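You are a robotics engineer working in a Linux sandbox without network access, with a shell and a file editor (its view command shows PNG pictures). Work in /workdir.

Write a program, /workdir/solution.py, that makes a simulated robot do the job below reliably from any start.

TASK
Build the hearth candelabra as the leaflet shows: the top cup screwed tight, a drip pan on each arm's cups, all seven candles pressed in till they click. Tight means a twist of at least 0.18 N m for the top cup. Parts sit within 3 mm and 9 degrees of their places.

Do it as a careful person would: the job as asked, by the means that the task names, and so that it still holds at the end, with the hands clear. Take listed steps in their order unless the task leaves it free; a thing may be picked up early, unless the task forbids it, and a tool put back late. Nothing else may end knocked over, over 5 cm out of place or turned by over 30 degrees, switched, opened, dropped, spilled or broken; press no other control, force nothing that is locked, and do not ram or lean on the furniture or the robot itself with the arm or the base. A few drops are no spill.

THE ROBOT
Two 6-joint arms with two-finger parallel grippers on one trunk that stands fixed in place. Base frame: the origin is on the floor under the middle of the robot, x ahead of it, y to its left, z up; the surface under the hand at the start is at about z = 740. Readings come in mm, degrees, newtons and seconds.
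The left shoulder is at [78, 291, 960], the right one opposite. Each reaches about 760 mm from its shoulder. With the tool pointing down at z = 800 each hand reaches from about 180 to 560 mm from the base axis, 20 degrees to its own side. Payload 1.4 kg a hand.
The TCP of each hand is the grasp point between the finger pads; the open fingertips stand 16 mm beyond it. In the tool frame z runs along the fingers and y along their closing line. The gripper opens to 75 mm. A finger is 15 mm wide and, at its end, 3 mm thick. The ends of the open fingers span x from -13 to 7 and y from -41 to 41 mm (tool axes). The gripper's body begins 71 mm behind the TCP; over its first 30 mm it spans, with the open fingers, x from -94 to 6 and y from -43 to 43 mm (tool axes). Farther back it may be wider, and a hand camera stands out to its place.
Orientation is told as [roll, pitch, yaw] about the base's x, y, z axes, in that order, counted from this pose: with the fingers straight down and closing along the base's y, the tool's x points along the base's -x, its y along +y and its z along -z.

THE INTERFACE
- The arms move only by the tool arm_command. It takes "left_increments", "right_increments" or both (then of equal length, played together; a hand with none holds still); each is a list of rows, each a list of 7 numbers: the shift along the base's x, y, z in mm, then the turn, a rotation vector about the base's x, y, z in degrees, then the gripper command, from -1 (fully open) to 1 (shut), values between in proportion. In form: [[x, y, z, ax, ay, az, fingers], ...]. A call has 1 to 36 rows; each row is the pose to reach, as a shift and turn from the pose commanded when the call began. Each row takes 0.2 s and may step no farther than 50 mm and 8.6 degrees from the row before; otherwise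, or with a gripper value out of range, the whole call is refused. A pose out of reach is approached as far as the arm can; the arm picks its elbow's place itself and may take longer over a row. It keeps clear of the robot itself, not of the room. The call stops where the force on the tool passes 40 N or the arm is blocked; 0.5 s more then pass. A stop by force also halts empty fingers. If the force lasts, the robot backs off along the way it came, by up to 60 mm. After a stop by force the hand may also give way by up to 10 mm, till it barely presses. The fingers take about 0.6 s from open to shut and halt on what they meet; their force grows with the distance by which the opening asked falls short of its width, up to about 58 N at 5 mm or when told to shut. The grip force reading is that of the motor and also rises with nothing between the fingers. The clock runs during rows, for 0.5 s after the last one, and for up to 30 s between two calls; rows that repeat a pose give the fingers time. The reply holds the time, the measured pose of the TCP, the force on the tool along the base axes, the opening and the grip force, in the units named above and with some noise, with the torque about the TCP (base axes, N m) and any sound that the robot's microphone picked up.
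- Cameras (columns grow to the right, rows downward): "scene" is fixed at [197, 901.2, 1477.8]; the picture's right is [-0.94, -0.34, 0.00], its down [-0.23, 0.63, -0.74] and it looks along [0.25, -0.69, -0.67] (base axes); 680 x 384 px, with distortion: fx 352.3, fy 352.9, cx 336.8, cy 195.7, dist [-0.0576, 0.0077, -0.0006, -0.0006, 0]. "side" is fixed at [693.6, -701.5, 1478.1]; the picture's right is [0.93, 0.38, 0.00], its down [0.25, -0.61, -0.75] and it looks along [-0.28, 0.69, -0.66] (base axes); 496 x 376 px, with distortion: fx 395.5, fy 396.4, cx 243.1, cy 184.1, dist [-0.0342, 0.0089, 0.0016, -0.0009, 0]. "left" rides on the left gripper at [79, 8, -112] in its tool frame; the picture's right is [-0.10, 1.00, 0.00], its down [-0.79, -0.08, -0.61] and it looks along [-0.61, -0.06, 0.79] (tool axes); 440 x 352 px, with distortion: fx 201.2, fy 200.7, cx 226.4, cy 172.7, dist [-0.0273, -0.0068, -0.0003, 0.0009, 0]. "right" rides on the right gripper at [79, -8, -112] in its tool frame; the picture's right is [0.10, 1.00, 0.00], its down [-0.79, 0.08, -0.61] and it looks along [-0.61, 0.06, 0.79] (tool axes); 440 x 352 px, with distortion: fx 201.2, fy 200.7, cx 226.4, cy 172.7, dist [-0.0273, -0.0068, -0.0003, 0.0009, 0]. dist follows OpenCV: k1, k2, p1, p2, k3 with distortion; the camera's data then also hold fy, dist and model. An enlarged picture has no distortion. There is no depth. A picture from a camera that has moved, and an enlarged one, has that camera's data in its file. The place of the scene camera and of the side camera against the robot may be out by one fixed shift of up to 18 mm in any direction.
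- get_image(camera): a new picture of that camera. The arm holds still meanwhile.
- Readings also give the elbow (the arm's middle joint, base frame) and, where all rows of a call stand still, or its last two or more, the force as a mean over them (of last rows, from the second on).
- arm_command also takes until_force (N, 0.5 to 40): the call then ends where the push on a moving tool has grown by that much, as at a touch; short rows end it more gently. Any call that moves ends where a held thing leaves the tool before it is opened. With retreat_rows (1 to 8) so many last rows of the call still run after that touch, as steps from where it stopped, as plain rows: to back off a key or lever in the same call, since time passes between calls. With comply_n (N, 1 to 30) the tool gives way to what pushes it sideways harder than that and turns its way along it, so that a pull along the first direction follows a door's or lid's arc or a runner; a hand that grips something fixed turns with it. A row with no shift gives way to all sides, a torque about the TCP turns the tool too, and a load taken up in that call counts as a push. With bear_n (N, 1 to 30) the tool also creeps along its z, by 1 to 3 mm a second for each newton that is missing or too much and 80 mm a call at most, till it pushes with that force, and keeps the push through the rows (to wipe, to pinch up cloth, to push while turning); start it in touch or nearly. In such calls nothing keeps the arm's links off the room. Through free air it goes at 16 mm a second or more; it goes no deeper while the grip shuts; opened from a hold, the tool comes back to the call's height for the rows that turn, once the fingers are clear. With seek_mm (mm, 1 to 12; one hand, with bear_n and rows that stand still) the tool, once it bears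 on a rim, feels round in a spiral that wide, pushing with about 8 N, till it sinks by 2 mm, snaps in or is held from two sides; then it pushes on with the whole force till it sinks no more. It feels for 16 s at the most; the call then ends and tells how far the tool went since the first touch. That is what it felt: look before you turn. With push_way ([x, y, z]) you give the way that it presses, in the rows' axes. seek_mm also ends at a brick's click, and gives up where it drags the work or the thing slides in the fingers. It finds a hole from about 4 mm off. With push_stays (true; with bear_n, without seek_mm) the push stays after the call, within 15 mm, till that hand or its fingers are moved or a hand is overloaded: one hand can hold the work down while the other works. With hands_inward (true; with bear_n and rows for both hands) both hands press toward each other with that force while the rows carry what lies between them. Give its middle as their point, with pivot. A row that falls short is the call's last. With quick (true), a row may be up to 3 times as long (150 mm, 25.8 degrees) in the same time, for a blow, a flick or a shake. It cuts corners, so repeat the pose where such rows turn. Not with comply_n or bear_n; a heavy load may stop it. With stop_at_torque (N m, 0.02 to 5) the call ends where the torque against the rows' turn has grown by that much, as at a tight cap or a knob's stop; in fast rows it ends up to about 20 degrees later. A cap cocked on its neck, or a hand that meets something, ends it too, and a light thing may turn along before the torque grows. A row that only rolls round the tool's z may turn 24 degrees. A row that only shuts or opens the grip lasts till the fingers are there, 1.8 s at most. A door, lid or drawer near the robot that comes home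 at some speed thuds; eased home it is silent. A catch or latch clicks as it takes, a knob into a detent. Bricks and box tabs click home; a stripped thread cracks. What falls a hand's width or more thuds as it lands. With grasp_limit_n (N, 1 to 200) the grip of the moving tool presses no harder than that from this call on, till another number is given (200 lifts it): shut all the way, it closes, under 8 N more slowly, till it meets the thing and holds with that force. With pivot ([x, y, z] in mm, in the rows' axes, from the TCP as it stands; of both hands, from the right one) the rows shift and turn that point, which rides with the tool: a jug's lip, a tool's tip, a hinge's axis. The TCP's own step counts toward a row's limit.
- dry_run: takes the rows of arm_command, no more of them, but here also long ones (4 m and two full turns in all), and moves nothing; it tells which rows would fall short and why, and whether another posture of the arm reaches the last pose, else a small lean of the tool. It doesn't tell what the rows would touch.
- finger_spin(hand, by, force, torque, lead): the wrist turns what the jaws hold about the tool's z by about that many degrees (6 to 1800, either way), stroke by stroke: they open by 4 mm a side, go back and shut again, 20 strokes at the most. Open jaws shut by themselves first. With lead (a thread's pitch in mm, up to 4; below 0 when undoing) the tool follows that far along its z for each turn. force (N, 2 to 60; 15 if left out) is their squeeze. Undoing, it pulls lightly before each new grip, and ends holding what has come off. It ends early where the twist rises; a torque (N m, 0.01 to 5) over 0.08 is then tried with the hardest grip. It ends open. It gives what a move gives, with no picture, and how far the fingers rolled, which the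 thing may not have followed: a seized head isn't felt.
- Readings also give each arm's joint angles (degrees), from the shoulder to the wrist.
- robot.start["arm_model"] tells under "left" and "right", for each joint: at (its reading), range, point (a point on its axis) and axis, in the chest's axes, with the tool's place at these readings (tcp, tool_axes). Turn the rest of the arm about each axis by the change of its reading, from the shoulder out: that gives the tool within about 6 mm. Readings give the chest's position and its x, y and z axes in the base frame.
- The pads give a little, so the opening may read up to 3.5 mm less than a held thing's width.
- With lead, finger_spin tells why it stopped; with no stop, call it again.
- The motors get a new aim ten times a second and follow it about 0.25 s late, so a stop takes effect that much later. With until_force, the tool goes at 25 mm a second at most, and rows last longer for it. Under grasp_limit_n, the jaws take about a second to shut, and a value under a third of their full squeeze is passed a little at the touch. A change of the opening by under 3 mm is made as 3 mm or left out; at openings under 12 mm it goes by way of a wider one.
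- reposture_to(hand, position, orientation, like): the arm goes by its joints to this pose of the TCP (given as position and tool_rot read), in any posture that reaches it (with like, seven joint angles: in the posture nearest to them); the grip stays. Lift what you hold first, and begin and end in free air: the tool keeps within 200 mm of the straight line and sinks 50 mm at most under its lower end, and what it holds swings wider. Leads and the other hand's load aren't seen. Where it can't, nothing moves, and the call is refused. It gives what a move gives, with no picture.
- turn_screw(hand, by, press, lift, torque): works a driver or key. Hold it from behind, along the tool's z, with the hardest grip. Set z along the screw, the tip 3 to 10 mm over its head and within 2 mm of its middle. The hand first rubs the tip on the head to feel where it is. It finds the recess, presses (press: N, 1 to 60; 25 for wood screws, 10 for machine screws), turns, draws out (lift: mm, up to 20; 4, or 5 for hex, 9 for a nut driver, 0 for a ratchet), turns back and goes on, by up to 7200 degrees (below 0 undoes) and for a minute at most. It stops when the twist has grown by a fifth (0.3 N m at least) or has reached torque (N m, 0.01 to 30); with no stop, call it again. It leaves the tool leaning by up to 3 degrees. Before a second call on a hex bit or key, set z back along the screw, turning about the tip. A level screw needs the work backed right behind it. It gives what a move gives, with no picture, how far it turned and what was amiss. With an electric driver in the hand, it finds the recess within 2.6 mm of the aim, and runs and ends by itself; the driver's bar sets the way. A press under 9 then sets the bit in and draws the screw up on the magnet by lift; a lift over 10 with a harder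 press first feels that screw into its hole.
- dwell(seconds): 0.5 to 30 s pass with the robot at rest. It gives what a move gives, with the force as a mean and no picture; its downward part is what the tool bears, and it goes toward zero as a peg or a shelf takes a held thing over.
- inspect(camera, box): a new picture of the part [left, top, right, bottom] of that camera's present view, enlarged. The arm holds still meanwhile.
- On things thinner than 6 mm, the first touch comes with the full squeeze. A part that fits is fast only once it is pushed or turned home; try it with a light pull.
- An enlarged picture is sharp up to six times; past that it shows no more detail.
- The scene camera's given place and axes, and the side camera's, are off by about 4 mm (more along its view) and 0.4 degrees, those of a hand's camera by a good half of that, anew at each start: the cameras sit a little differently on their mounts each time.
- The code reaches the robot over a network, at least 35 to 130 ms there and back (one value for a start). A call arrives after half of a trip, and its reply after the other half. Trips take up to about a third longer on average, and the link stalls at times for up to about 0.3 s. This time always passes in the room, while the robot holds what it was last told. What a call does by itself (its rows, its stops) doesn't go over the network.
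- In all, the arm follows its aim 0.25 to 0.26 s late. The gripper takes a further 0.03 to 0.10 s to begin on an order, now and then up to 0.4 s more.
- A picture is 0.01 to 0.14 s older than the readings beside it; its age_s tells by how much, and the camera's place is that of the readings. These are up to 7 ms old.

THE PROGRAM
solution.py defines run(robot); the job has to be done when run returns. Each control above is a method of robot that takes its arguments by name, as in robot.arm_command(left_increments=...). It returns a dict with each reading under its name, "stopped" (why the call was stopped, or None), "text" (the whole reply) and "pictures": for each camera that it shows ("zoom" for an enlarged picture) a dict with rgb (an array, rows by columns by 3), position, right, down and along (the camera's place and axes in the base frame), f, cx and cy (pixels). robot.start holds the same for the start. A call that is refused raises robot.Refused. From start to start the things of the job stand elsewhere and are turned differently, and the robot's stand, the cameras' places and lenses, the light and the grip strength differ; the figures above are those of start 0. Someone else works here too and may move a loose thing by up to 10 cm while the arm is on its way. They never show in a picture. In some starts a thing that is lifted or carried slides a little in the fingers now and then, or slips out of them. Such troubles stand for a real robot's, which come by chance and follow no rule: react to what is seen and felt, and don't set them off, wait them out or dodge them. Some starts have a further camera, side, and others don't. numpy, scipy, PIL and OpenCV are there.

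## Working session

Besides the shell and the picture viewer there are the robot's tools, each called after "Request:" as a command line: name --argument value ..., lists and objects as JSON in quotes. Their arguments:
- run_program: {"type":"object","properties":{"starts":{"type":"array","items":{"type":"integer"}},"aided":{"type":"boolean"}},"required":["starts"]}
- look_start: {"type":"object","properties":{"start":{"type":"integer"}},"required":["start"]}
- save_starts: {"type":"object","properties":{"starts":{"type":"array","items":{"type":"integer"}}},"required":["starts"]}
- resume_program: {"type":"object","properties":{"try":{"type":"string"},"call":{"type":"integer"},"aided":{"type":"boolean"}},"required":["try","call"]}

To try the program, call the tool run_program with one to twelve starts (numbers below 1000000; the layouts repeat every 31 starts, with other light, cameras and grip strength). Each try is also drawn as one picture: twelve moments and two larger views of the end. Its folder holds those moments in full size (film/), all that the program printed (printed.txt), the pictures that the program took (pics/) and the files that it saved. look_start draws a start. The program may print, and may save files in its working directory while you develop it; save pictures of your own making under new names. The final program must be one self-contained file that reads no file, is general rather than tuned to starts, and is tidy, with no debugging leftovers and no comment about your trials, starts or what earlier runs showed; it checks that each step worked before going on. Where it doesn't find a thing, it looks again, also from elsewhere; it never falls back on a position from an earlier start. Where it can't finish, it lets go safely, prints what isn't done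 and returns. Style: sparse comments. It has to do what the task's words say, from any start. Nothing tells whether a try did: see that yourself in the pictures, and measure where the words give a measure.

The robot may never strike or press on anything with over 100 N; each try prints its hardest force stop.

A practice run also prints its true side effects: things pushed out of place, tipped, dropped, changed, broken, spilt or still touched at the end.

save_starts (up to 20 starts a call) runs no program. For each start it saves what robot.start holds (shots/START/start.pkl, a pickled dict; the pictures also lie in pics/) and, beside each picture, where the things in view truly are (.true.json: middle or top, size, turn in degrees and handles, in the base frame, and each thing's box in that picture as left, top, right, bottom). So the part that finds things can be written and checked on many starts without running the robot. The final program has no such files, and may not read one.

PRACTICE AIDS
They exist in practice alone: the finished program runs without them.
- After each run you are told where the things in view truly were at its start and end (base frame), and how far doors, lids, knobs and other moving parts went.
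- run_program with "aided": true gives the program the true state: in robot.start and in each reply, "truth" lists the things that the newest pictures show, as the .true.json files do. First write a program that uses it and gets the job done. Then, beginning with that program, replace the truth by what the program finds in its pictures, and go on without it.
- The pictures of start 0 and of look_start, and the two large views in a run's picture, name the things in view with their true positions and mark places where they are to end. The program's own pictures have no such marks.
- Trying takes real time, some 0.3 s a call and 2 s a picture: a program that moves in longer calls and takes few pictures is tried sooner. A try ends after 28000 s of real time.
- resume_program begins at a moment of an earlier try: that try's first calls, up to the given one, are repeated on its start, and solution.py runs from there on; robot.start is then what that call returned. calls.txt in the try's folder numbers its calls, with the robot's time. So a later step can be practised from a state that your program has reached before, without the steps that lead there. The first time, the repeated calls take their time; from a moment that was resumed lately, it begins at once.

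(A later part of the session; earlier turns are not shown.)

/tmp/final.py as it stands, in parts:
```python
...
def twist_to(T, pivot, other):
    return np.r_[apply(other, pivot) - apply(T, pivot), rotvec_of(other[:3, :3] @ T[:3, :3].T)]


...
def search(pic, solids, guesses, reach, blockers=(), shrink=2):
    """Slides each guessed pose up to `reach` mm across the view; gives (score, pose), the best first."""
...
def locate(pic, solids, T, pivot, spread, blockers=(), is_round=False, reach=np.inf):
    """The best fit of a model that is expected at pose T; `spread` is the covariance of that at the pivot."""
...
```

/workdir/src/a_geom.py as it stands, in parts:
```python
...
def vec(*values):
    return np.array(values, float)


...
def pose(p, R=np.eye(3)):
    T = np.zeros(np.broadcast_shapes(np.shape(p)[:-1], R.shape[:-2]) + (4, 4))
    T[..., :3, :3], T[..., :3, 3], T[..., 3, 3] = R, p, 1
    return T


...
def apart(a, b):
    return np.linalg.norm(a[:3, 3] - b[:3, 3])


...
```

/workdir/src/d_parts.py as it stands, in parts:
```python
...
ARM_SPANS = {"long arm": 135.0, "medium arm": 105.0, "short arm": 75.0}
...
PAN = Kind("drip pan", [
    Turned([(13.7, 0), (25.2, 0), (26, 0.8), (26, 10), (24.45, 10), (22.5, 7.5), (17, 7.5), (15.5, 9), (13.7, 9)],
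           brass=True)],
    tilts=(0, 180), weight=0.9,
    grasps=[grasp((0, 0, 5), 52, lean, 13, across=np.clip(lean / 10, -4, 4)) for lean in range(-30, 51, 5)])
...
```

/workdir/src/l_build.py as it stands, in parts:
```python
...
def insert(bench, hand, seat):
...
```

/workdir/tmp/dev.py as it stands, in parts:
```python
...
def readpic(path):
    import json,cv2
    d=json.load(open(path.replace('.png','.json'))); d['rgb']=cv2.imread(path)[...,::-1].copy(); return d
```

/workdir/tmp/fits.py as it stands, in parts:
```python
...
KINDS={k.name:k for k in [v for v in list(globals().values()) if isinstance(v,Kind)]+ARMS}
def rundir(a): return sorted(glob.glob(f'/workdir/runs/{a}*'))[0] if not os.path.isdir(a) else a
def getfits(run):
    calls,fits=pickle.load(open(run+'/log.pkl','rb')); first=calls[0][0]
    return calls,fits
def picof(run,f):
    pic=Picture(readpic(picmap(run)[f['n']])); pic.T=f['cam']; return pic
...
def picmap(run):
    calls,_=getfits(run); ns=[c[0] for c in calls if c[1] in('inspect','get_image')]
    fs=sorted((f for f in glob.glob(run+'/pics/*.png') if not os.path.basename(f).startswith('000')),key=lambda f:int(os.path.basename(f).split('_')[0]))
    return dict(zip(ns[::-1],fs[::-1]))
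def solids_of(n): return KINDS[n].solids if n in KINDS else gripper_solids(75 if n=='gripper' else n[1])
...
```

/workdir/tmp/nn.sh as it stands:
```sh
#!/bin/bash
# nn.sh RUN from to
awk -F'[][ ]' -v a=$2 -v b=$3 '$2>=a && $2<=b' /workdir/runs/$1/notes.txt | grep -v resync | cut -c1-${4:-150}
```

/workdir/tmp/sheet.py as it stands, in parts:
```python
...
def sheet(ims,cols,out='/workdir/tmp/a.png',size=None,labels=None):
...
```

```bash
cd /workdir && tmp/nn.sh 037_start329 535 545 150 | grep -v "match"; echo ...; tmp/nn.sh 037_start329 564 571 150| grep -v "match"; echo ...; tmp/nn.sh 037_start329 594 612 150 | grep -v "match"; ls runs/037_start329/pics | sed -n '1,3p'; cat tmp/sheet.py | head -30
```

```text
[535 1117s]   fit drip pan sup 0.80 n 786 d [-0.5  0.4  1.3  0.6  0.3 -0. ] sd [1.3 1.8 1.3 1.3 1.2 2. ]
[535 1117s]   seated drip pan on the medium arm [-0.15 -0.01  0.18] 1.00
[535 1117s] SNAP 535 
[535 1117s] FIT drip pan on the medium arm [ 314.95 -152.99  744.99] left -0.54 0.25
[538 1128s]     travel r [ 250. -520.  990.] err [ 1.8  0.6  0.1 -0.1 -0.2  0.5] F [-1. -0.  0.]
[541 1139s]     travel l [ 315. -151.  800.] err [ 0.6 -1.9  7.1 -0.7 -0.3  0.3] F [-1.  1.  0.]
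[542 1139s]   fit drip pan sup 0.02 n 835 d [-8.8 -8.8  3.5 -0.7  0.2 -0. ] sd [ 3.   2.8  1.7  0.4  0.3 20. ]
[543 1139s]   fit drip pan sup 0.05 n 569 d [-3.  27.2 -9.7  3.2  4.8  0. ] sd [12.4 12.3  4.3  8.   8.  22.3]
[543 1139s] TROUBLE the drip pan isn't where it was 
[544 1140s]     fingers l 68.00 w 67.80
[545 1143s]     slide l [ 316. -153.  847.] err [ 0.2  0.5 -7.8  0.3  0.3  0.1] F [ 4. -5.  1.]
...
[564 1164s]   found drip pan True [352.78 -91.11 745.  ]
[564 1164s] MOVE drip pan [352.78 -91.11 745.  ] to [400. 260. 740.] left -0.44 0.11
[567 1176s]     travel l [352. -92. 799.] err [-1.3  1.1  0.6 -0.1  0.2  0.6] F [-1.  2. -0.]
[568 1176s]   fit drip pan sup 0.00 n 0 d [0. 0. 0. 0. 0. 0.] sd [ 3.2  3.2  1.9  0.4  0.4 19.7]
[569 1176s]   fit drip pan sup 0.00 n 0 d [0. 0. 0. 0. 0. 0.] sd [12.4 12.4  4.4  8.   8.  22.1]
[569 1176s] TROUBLE the drip pan isn't where it was 
[570 1178s]     fingers l 68.00 w 67.80
[571 1180s]     slide l [350. -91. 840.] err [-0.2  0.1 -6.2  0.1  0.2  0. ] F [-1.  0.  0.]
...
[594 1207s]   found drip pan True [353.03 -91.3  745.  ]
[594 1207s] MOVE drip pan [353.03 -91.3  745.  ] to [400. 260. 740.] left -1.12 0.69
[597 1221s]     travel l [350. -92. 799.] err [ 0.9  1.3  3.2 -0.3  0.1  0.4] F [-0.  1. -0.]
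[598 1221s]   fit drip pan sup 0.82 n 346 d [-1.  -0.5  0.4 -0.   0.  -0. ] sd [ 3.3  3.3  1.9  0.4  0.4 19.7]
[599 1223s]     slide l [349. -92. 791.] err [ 1.7  0.4  3.1 -0.5 -0.1  0.4] F [-1.  0. -0.]
[600 1227s]     settle l [349. -92. 791.] err [-0.1  1.4 -1.1  0.2  0.1  0. ] F [ 0. -1. -1.]
[601 1230s]     slide l [349. -92. 759.] err [-0.   1.7  1.4  0.3  0.1  0.1] F [-0.  2.  1.]
[603 1238s]     settle l [349. -92. 759.] err [-0.   0.8 -1.   0.2 -0.   0.1] F [ 0. -1. -0.]
[604 1239s]     fingers l 0 w 50.80
[605 1242s]     slide l [349. -91. 798.] err [ 0.6 -2.1 -2.4 -0.   0.  -0.1] F [ 1. -3. -1.]
[606 1242s]   fit drip pan sup 0.91 n 447 d [ 1.2  0.2  0.4  0.5 -0.   0. ] sd [2.  0.7 2.  1.6 3.  1.5]
[606 1242s] TROUBLE there is no free way 
[607 1246s]     slide l [350. -93. 836.] err [ -5.9   2.5 -10.    1.2   2.   -0.2] F [ 0. -2. -2.]
[608 1246s]   fit drip pan sup 0.92 n 654 d [ 0.  -0.   0.2 -0.5  1.6  0.1] sd [0.7 0.2 0.8 0.9 1.2 1.6]
[608 1246s] TROUBLE there is no free way 
[609 1251s]     slide l [344. -91. 866.] err [-0.9 -3.3 -0.  -0.6  0.5 -0.1] F [ 0.  0. -1.]
[610 1251s]   fit drip pan sup 0.92 n 911 d [ 0.  -0.   0.  -0.4  1.2  0. ] sd [0.7 0.2 0.8 0.7 1.1 1.7]
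000_left.json
000_left.png
000_right.json
import sys,cv2,numpy as np
def sheet(ims,cols,out='/workdir/tmp/a.png',size=None,labels=None):
    if size is None: size=(max(i.shape[1] for i in ims),max(i.shape[0] for i in ims))
    L=[]
    for n,i in enumerate(ims):
        k=min(size[0]/i.shape[1],size[1]/i.shape[0])
        j=cv2.resize(i,None,fx=k,fy=k,interpolation=cv2.INTER_CUBIC if k>1 else cv2.INTER_AREA) if abs(k-1)>1e-6 else i
        if j.ndim==2: j=np.dstack([j]*3)
        c=np.zeros((size[1],size[0],3),np.uint8); c[:j.shape[0],:j.shape[1]]=j[:size[1],:size[0]]
        if labels: cv2.putText(c,str(labels[n]),(3,14),0,0.45,(255,255,0),1,cv2.LINE_AA)
        L.append(c)
    while len(L)%cols: L.append(np.zeros_like(L[0]))
    cv2.imwrite(out,np.vstack([np.hstack(L[i:i+cols]) for i in range(0,len(L),cols)])[...,::-1])
```

```bash
cd /workdir && cat > tmp/pp.py <<'P'
"""pp.py RUN n...: sheet of the pictures taken at these calls"""
import sys,glob,pickle,cv2; sys.path.insert(0,'/workdir/tmp')
from sheet import sheet
run=sys.argv[1]; ns=[int(a) for a in sys.argv[2:]]
files=sorted(glob.glob(f'/workdir/runs/{run}/pics/*.png'),key=lambda f:int(f.split('/')[-1].split('_')[0]))
ims=[];L=[]
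for n in ns:
    f=[f for f in files if int(f.split('/')[-1].split('_')[0])==n]
    if f: ims.append(cv2.imread(f[0])[...,::-1].copy()); L.append(n)
sheet(ims,min(len(ims),4),size=(330,264),labels=L)
P
ls runs/037_start329/pics | sed -n '8,20p' | tr '\n' ' '; ls runs/037_start329/pics | wc -l; cat tmp/fits.py | head -24
```

```text
000_side.png 001_zoom.json 001_zoom.png 002_zoom.json 002_zoom.png 009_left.json 009_left.png 010_zoom.json 010_zoom.png 011_zoom.json 011_zoom.png 012_zoom.json 012_zoom.png 618
"""fits.py RUN n1 n2 ... | name : draws logged fits"""
from dev import *
load('src/a_geom.py','src/b_shapes.py','src/c_vision.py','src/d_parts.py')
KINDS={k.name:k for k in [v for v in list(globals().values()) if isinstance(v,Kind)]+ARMS}
def rundir(a): return sorted(glob.glob(f'/workdir/runs/{a}*'))[0] if not os.path.isdir(a) else a
def getfits(run):
    calls,fits=pickle.load(open(run+'/log.pkl','rb')); first=calls[0][0]
    return calls,fits
def picof(run,f):
    pic=Picture(readpic(picmap(run)[f['n']])); pic.T=f['cam']; return pic
@functools.lru_cache(None)
def picmap(run):
    calls,_=getfits(run); ns=[c[0] for c in calls if c[1] in('inspect','get_image')]
    fs=sorted((f for f in glob.glob(run+'/pics/*.png') if not os.path.basename(f).startswith('000')),key=lambda f:int(os.path.basename(f).split('_')[0]))
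    return dict(zip(ns[::-1],fs[::-1]))
def solids_of(n): return KINDS[n].solids if n in KINDS else gripper_solids(75 if n=='gripper' else n[1])
def blockers_of(f): return [(solids_of(n),w) for n,w in f['blockers']]
if __name__=='__main__':
    run=rundir(sys.argv[1]); calls,fits=getfits(run)
    sel=[f for f in fits if str(f['n']) in sys.argv[2:] or f['name'] in sys.argv[2:] or (sys.argv[2]=='bad' and f['support']<.5)][:12]
    k=1.5 if len(sel)<=4 else 1.2 if len(sel)<=6 else 1
    sheet([draw(picof(run,f),[(solids_of(f['name']),f['T'])],k,blockers_of(f)) for f in sel],2 if len(sel)<=4 else 3 if len(sel)<=9 else 4,labels=['%d %s %.2f'%(f['n'],f['name'],f['support']) for f in sel])
```

```bash
cd /workdir && cat > tmp/pp.py <<'P'
"""pp.py RUN n...: sheet of the pictures taken at these calls"""
import sys; sys.path.insert(0,'/workdir/tmp')
import fits; from fits import *
run=rundir(sys.argv[1]); m=picmap(run); ns=[int(a) for a in sys.argv[2:] if int(a) in m]
sheet([np.asarray(readpic(m[n])['rgb']) for n in ns],min(len(ns),4),size=(330,264),labels=ns)
P
cd tmp && python3 - <<'P'
import fits; from fits import *
m=picmap(rundir('037_start329'))
print([(n,os.path.basename(f)[-8:-4]) for n,f in sorted(m.items()) if 545<n<640 and 'zoom' not in f])
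P
python3 pp.py 037_start329 568 598 606 608 610 741 743 746
```

```text
[(546, 'left'), (551, 'left'), (554, 'left'), (557, 'left'), (562, 'left'), (575, 'left'), (582, 'left'), (585, 'left'), (588, 'left'), (592, 'left'), (625, 'left')]
```

View /workdir/tmp/a.png

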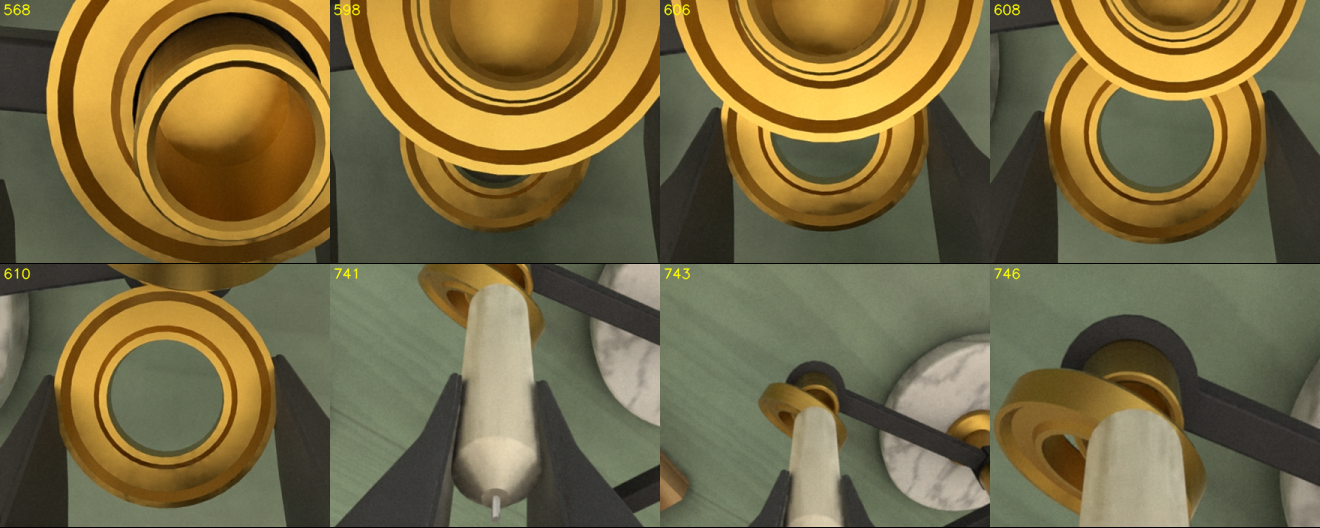

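```bash
cd /workdir && tmp/nn.sh 037_start332 196 237 150 | grep -v match | cut -c1-135; cd tmp; python3 fits.py 037_start332 222 223 226 227 228 231 232 235 236 2>&1 | tail -3
```

```text
[196 378s]     fingers l 0 w 11.70
[197 380s]     slide l [477. 481. 800.] err [ 2.7  1.8 -5.4  0.1 -0.3  0.1] F [ 4.  1. -4.]
[198 380s]   fit long arm* sup 0.80 n 337 d [-0.3  0.1  0.5  0.1  0.1 -0.1] sd [2.  0.6 2.1 1.5 3.  1.5]
[201 390s]     travel l [308.  15. 947.] err [ 0.9 -1.4 -1.8 -0.6  0.1  0.8] F [ 0.  1. -3.]
[202 392s]     slide l [335.  -2. 950.] err [ 0.5 -2.9  5.4 -1.1 -0.6  0.3] F [-1.  2. -4.]
[203 392s]   fit long arm* sup 0.75 n 362 d [ 0.  -0.  -0.  -0.   0.1  0. ] sd [0.4 0.6 0.8 1.  0.8 0.6]
[204 392s]   fit foot sup 0.82 n 472 d [ 1.2  1.9  1.   0.2 -0.2  0. ] sd [1.9 2.1 1.3 0.4 0.4 1. ]
[204 392s]   aim [ 26.2  -21.08  15.28  -1.92  -0.32   1.09] [0.45 0.48 0.78 0.39 0.38 0.61]
[205 395s]     slide l [308.  15. 947.] err [ 2.3 -2.3 -2.1 -0.1  0.1 -0.1] F [ 2. -3. -3.]
[206 399s]     settle l [308.  15. 939.] err [ 1.7 -2.2 -0.9 -0.6  0.   0.1] F [ 1. -1. -3.]
[207 399s]   fit long arm* sup 0.74 n 362 d [-0.  -0.  -0.1 -0.   0.1 -0.1] sd [0.4 0.6 0.8 1.  0.7 0.6]
[208 399s]   fit foot sup 0.91 n 283 d [ 0.7  0.6  1.   0.1 -0.1 -0.1] sd [1.5 1.8 1.2 0.3 0.3 0.6]
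[208 399s]   aim [ 1.21 -2.79 -1.83 -0.67  0.23  0.01] [0.33 0.36 0.74 0.38 0.37 0.64]
[209 403s]     settle l [308.  15. 939.] err [ 0.5 -0.8  1.5 -0.2 -0.2 -0. ] F [ 0. -2. -3.]
[210 403s]   fit long arm* sup 0.73 n 362 d [ 0. -0.  0. -0.  0. -0.] sd [0.4 0.6 0.8 1.  0.7 0.6]
[211 403s]   fit foot sup 0.91 n 288 d [-0.1  0.   0.3  0.1 -0.1 -0. ] sd [1.1 1.2 0.9 0.3 0.2 0.6]
[211 403s]   aim [ 0.69 -0.94  1.27 -0.28 -0.14 -0.02] [0.3  0.32 0.68 0.38 0.36 0.64]
[212 407s]     slide l [308.  15. 923.] err [ 0.1  0.7  1.9 -0.2 -0.1  0.1] F [ 1.  0. -5.]
[212 407s]   stage 164.00 [  0.56   0.25 165.83]
[213 410s]     slide l [308.  15. 902.] err [-0.5  2.2 15.3  1.  -1.5 -0.6] F [-1. -3.  4.]
[214 414s]     settle l [308.  15. 902.] err [-0.5  2.2 15.4  0.5 -1.7 -0.4] F [-2. -0.  2.]
[214 414s]   stage 143.00 [  2.14   0.97 159.12]
[215 417s]     slide l [308.  12. 922.] err [ 0.1  0.5 -3.3  0.1  0.7 -0.3] F [-0.  2. -5.]
[215 417s]   stage 164.00 [ -2.13   0.25 160.55]
[216 419s]     slide l [308.  12. 901.] err [ 2.   2.4  6.7  0.9 -0.9 -0.6] F [ 0. -2.  3.]
[217 423s]     settle l [308.  12. 901.] err [ 1.7  2.6  6.5  0.5 -1.  -0.7] F [-1.  1. -0.]
[217 423s]   stage 143.00 [  0.92  -0.7  149.96]
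[218 426s]     slide l [308.  12. 871.] err [ 0.7  2.4 33.   0.3 -2.2 -1.1] F [-3. -3. 13.]
[219 430s]     settle l [308.  12. 871.] err [ 0.5  2.5 32.  -0.  -2.3 -1.7] F [-4. -0. 10.]
[219 430s]   stage 113.00 [  0.36  -0.66 145.61]
[221 433s]     fingers l 28.00 w 27.70
[222 435s]     slide l [308.  14. 946.] err [  1.7  -1.9 -10.1   0.2   0.1   0. ] F [-0. -1. -1.]
[223 435s]   fit long arm sup 0.44 n 315 d [-2.3 -4.7  1.  -1.6  1.2  0.6] sd [1.8 2.1 1.3 1.3 1.2 2.1]
[224 435s]   fit long arm sup 0.48 n 309 d [-0.6  1.1 44.3 -2.6 -0.1  1.2] sd [ 2.3  2.5 15.1  3.3  3.2  4.5]
[226 441s]     travel l [321.  56. 956.] err [-1.4 -1.7 -4.4  0.   0.6 -0.2] F [ 0. -0. -1.]
[227 441s]   fit long arm sup 0.14 n 416 d [-1.   4.4 -2.3  0.5  0.5  1.8] sd [2.1 2.  1.4 1.2 1.3 2.1]
[228 441s]   fit long arm sup 0.20 n 418 d [26.1 -8.8 69.7 20.   1.  15.2] sd [ 2.6  2.5 15.1  3.2  3.3  4.5]
[230 445s]     travel l [317. 100. 942.] err [-1.7 -0.7 -0.9 -0.2  0.2  0.2] F [-0.  0.  0.]
[231 445s]   fit long arm sup 0.16 n 466 d [ 8.3 -1.8  4.   1.2 -0.1  1.4] sd [2.3 1.9 1.8 1.2 1.3 2.1]
[232 445s]   fit long arm sup 0.27 n 396 d [10.1 -5.5 62.6 15.3 -4.6 21.2] sd [ 2.7  2.4 15.1  3.2  3.3  4.5]
[234 450s]     travel l [314. 137. 914.] err [-1.7 -0.6 -0.4 -0.1 -0.   0.1] F [ 0. -1.  0.]
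[235 450s]   fit long arm sup 0.12 n 478 d [-10.6   0.1  -3.4  -0.3   1.3  -0.5] sd [2.4 1.8 1.9 1.2 1.3 2.1]
[236 450s]   fit long arm sup 0.29 n 360 d [10.1 -0.4 39.6  8.6 -1.5 12.8] sd [ 2.8  2.3 15.1  3.2  3.3  4.5]
[236 450s] TROUBLE the long arm isn't on the candelabra 
```

View /workdir/tmp/a.png

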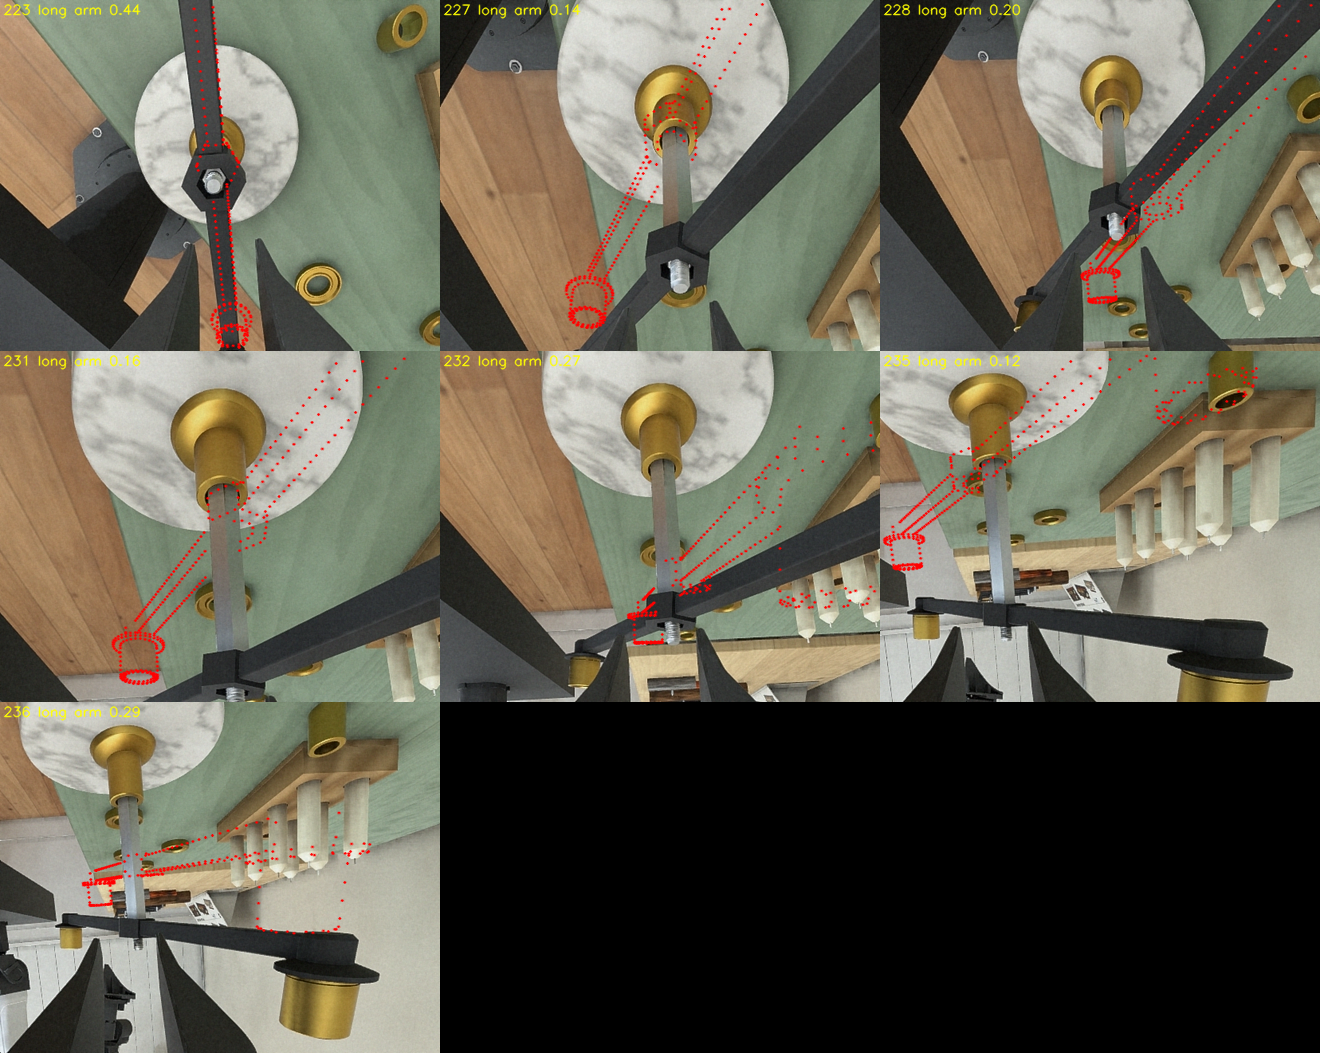

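```bash
cd /workdir && python3 - <<'P'
import glob,re
n=0
for f in sorted(glob.glob('runs/029_*/notes.txt')+glob.glob('runs/03[1367]_*/notes.txt')):
    cur=None; L=open(f).read().split('\n'); st=[]
    for l in L:
        m=re.search(r'\] (RE)?FIT (sleeve \d|\w+ arm) ',l)
        if ' FIT ' in l or 'REFIT' in l: cur=m.group(2) if m else None; st=[]
        m=re.search(r'stage ([\d.]+) \[\s*(\S+)\s+(\S+)\s+(\S+?)\s*\]',l)
        if m and cur: st.append((round(float(m.group(1))),round(float(m.group(4)))))
        if cur and st and ('seated' in l or 'TROUBLE' in l):
            n+=1
            if any(b>a+6 for a,b in st): print(f[5:17],cur,st,l.split('] ',1)[1].strip()[:45])
            st=[]
print(n)
P
cd tmp; python3 - <<'P'
import fits; from fits import *
m=picmap(rundir('037_start332'))
w=[n for n,f in sorted(m.items()) if n>236 and 'zoom' not in f][:8]; print(w)
sheet([np.asarray(readpic(m[n])['rgb']) for n in w[:4]],4,size=(330,264),labels=w)
P
```

```text
029_start66/ long arm [(164, 164), (143, 160), (164, 162), (143, 147)] TROUBLE the left arm was stopped: stopped in 
029_start80/ sleeve 1 [(164, 167), (143, 146), (34, 103)] seated sleeve 1 [0.01 0.05 0.05] 1.00
029_start84/ sleeve 2 [(164, 165), (143, 159), (164, 159), (143, 139), (76, 78)] seated sleeve 2 [-0.02  0.04  0.06] 1.00
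033_start301 sleeve 1 [(164, 166), (143, 159), (164, 159), (143, 139), (113, 107), (83, 79), (53, 50), (34, 36)] seated sleeve 1 [0.04 0.01 0.05] 1.00
033_start306 short arm [(164, 166), (146, 158), (164, 161), (146, 149)] seated short arm [-0.05  0.07 -0.02] 1.00
033_start307 long arm [(164, 165), (143, 160), (164, 160), (143, 159), (164, 160), (143, 158), (164, 158), (143, 142), (113, 139)] seated long arm [ 0.05 -0.05 -0.01] 1.00
036_start316 short arm [(164, 166), (146, 159), (164, 161), (146, 149)] seated short arm [-0.03  0.01  0.06] 1.00
036_start317 long arm [(164, 165), (143, 159), (164, 161), (143, 159), (164, 160), (143, 157), (164, 160), (143, 157), (164, 165), (143, 145), (113, 114), (107, 108)] seated long arm [-0.03  0.03  0.07] 1.00
036_start319 sleeve 2 [(164, 162), (143, 145), (113, 112), (83, 83), (76, 83)] seated sleeve 2 [-0.09 -0.02  0.06] 1.00
037_start330 long arm [(164, 164), (143, 143), (113, 117), (83, 88), (62, 69)] seated long arm [ 0.03 -0.    0.06] 1.00
037_start332 long arm [(164, 166), (143, 159), (164, 161), (143, 150), (113, 146)] TROUBLE the long arm isn't on the candelabra
266
[240, 249, 258, 262, 268, 275, 280, 283]
```

View /workdir/tmp/a.png

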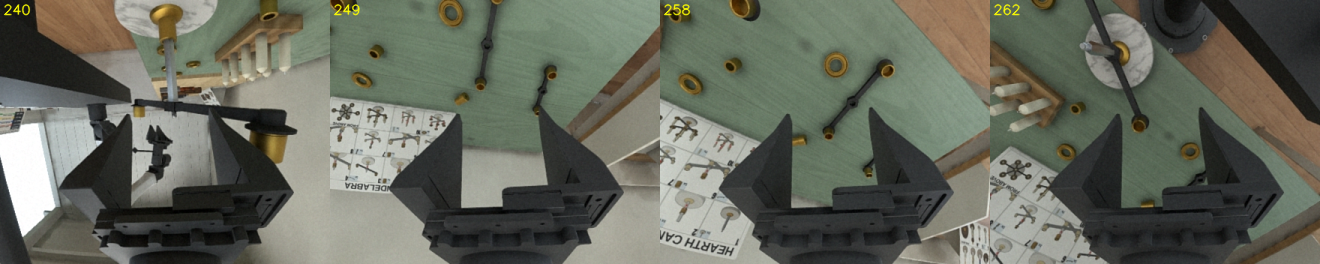

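```bash
cd /workdir/tmp && cat > panchk.py <<'P'
import fits; from fits import *
import re
from multiprocessing import Pool
def one(run):
    calls,F=getfits(run); N=open(run+'/notes.txt').read().split('\n'); out=[]
    starts=[int(l[1:].split()[0]) for l in N if re.search(r'\] FIT candle on',l)]
    for s in starts:
        f=next((f for f in F if f['n']>s and f['name'].endswith(' arm') and abs(f['pivot'][0])>50),None)
        if f is None or f['n']>s+30: continue
        x=np.sign(f['pivot'][0])*ARM_SPANS[f['name']]; T=f['T']@pose((x,0,16))
        B=[(solids_of(n),w) for n,w in f['blockers'] if not(n=='drip pan' and apart(w,T)<8)]+[(KINDS[f['name']].solids,f['T'])]
        r=locate(picof(run,f),PAN.solids,T,vec(0,0,5),np.diag(vec(1,1,1,1.2,1.2,2)**2),B,True)
        out.append((round(r.support,2),r.count,run[-12:],f['n'],twist_to(T,vec(0,0,5),r.T).round(1).tolist()))
    return out
if __name__=='__main__':
    with Pool(2) as p: R=sorted(sum(p.map(one,sorted(glob.glob('/workdir/runs/03[67]_*'))),[]))
    print(len(R),np.percentile([r[0] for r in R],[5,25,50,95]))
    for r in R[:8]: print(r)
P
export OMP_NUM_THREADS=1 OPENBLAS_NUM_THREADS=1; python3 panchk.py; cd ..; python3 - <<'P'
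import glob,re,collections,numpy as np
S=collections.defaultdict(list)
for f in glob.glob('runs/03[67]_*/notes.txt'):
    L=open(f).read().split('\n')
    for i,l in enumerate(L):
        if '  seated' in l:
            j=i-1
            while ' fit ' in L[j-1] : j-=1
            m=re.search(r'fit (.*?) sup (\S+)',L[j])
            if m: S[m.group(1)].append(float(m.group(2)))
for k,v in S.items(): print(k,len(v),np.percentile(v,[0,5,25,50]).round(2),np.mean(np.array(v)<.62).round(2))
P
```

```text
141 [0.81 0.85 0.87 0.94]
(0.13, 658, '037_start329', 742, [3.0, -0.2, -0.5, -0.1, 0.3, 0.0])
(0.76, 686, '037_start323', 875, [0.8, -0.2, 0.2, 0.2, -0.0, 0.0])
(0.78, 523, '037_start330', 714, [2.0, 0.7, 0.5, 0.4, -0.1, 0.0])
(0.78, 628, '037_start329', 909, [0.5, 1.0, 0.1, 0.3, -0.2, -0.0])
(0.8, 580, '037_start329', 711, [-0.7, 0.0, 0.5, 0.1, -0.3, -0.0])
(0.8, 652, '036_start312', 842, [0.1, 0.3, 0.3, 0.1, -0.2, -0.0])
(0.8, 670, '037_start330', 878, [-0.1, 0.3, 0.2, 0.1, -0.1, -0.0])
(0.81, 644, '037_start321', 831, [0.2, 0.8, 0.5, 0.1, -0.4, -0.0])
sleeve 70 [0.64 0.71 0.77 0.8 ] 0.0
long arm 23 [0.71 0.79 0.82 0.85] 0.0
medium arm 23 [0.74 0.77 0.79 0.82] 0.0
short arm 23 [0.7  0.71 0.74 0.77] 0.0
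top cup 46 [0.65 0.69 0.72 0.75] 0.0
drip pan 138 [0.72 0.78 0.83 0.85] 0.0
```

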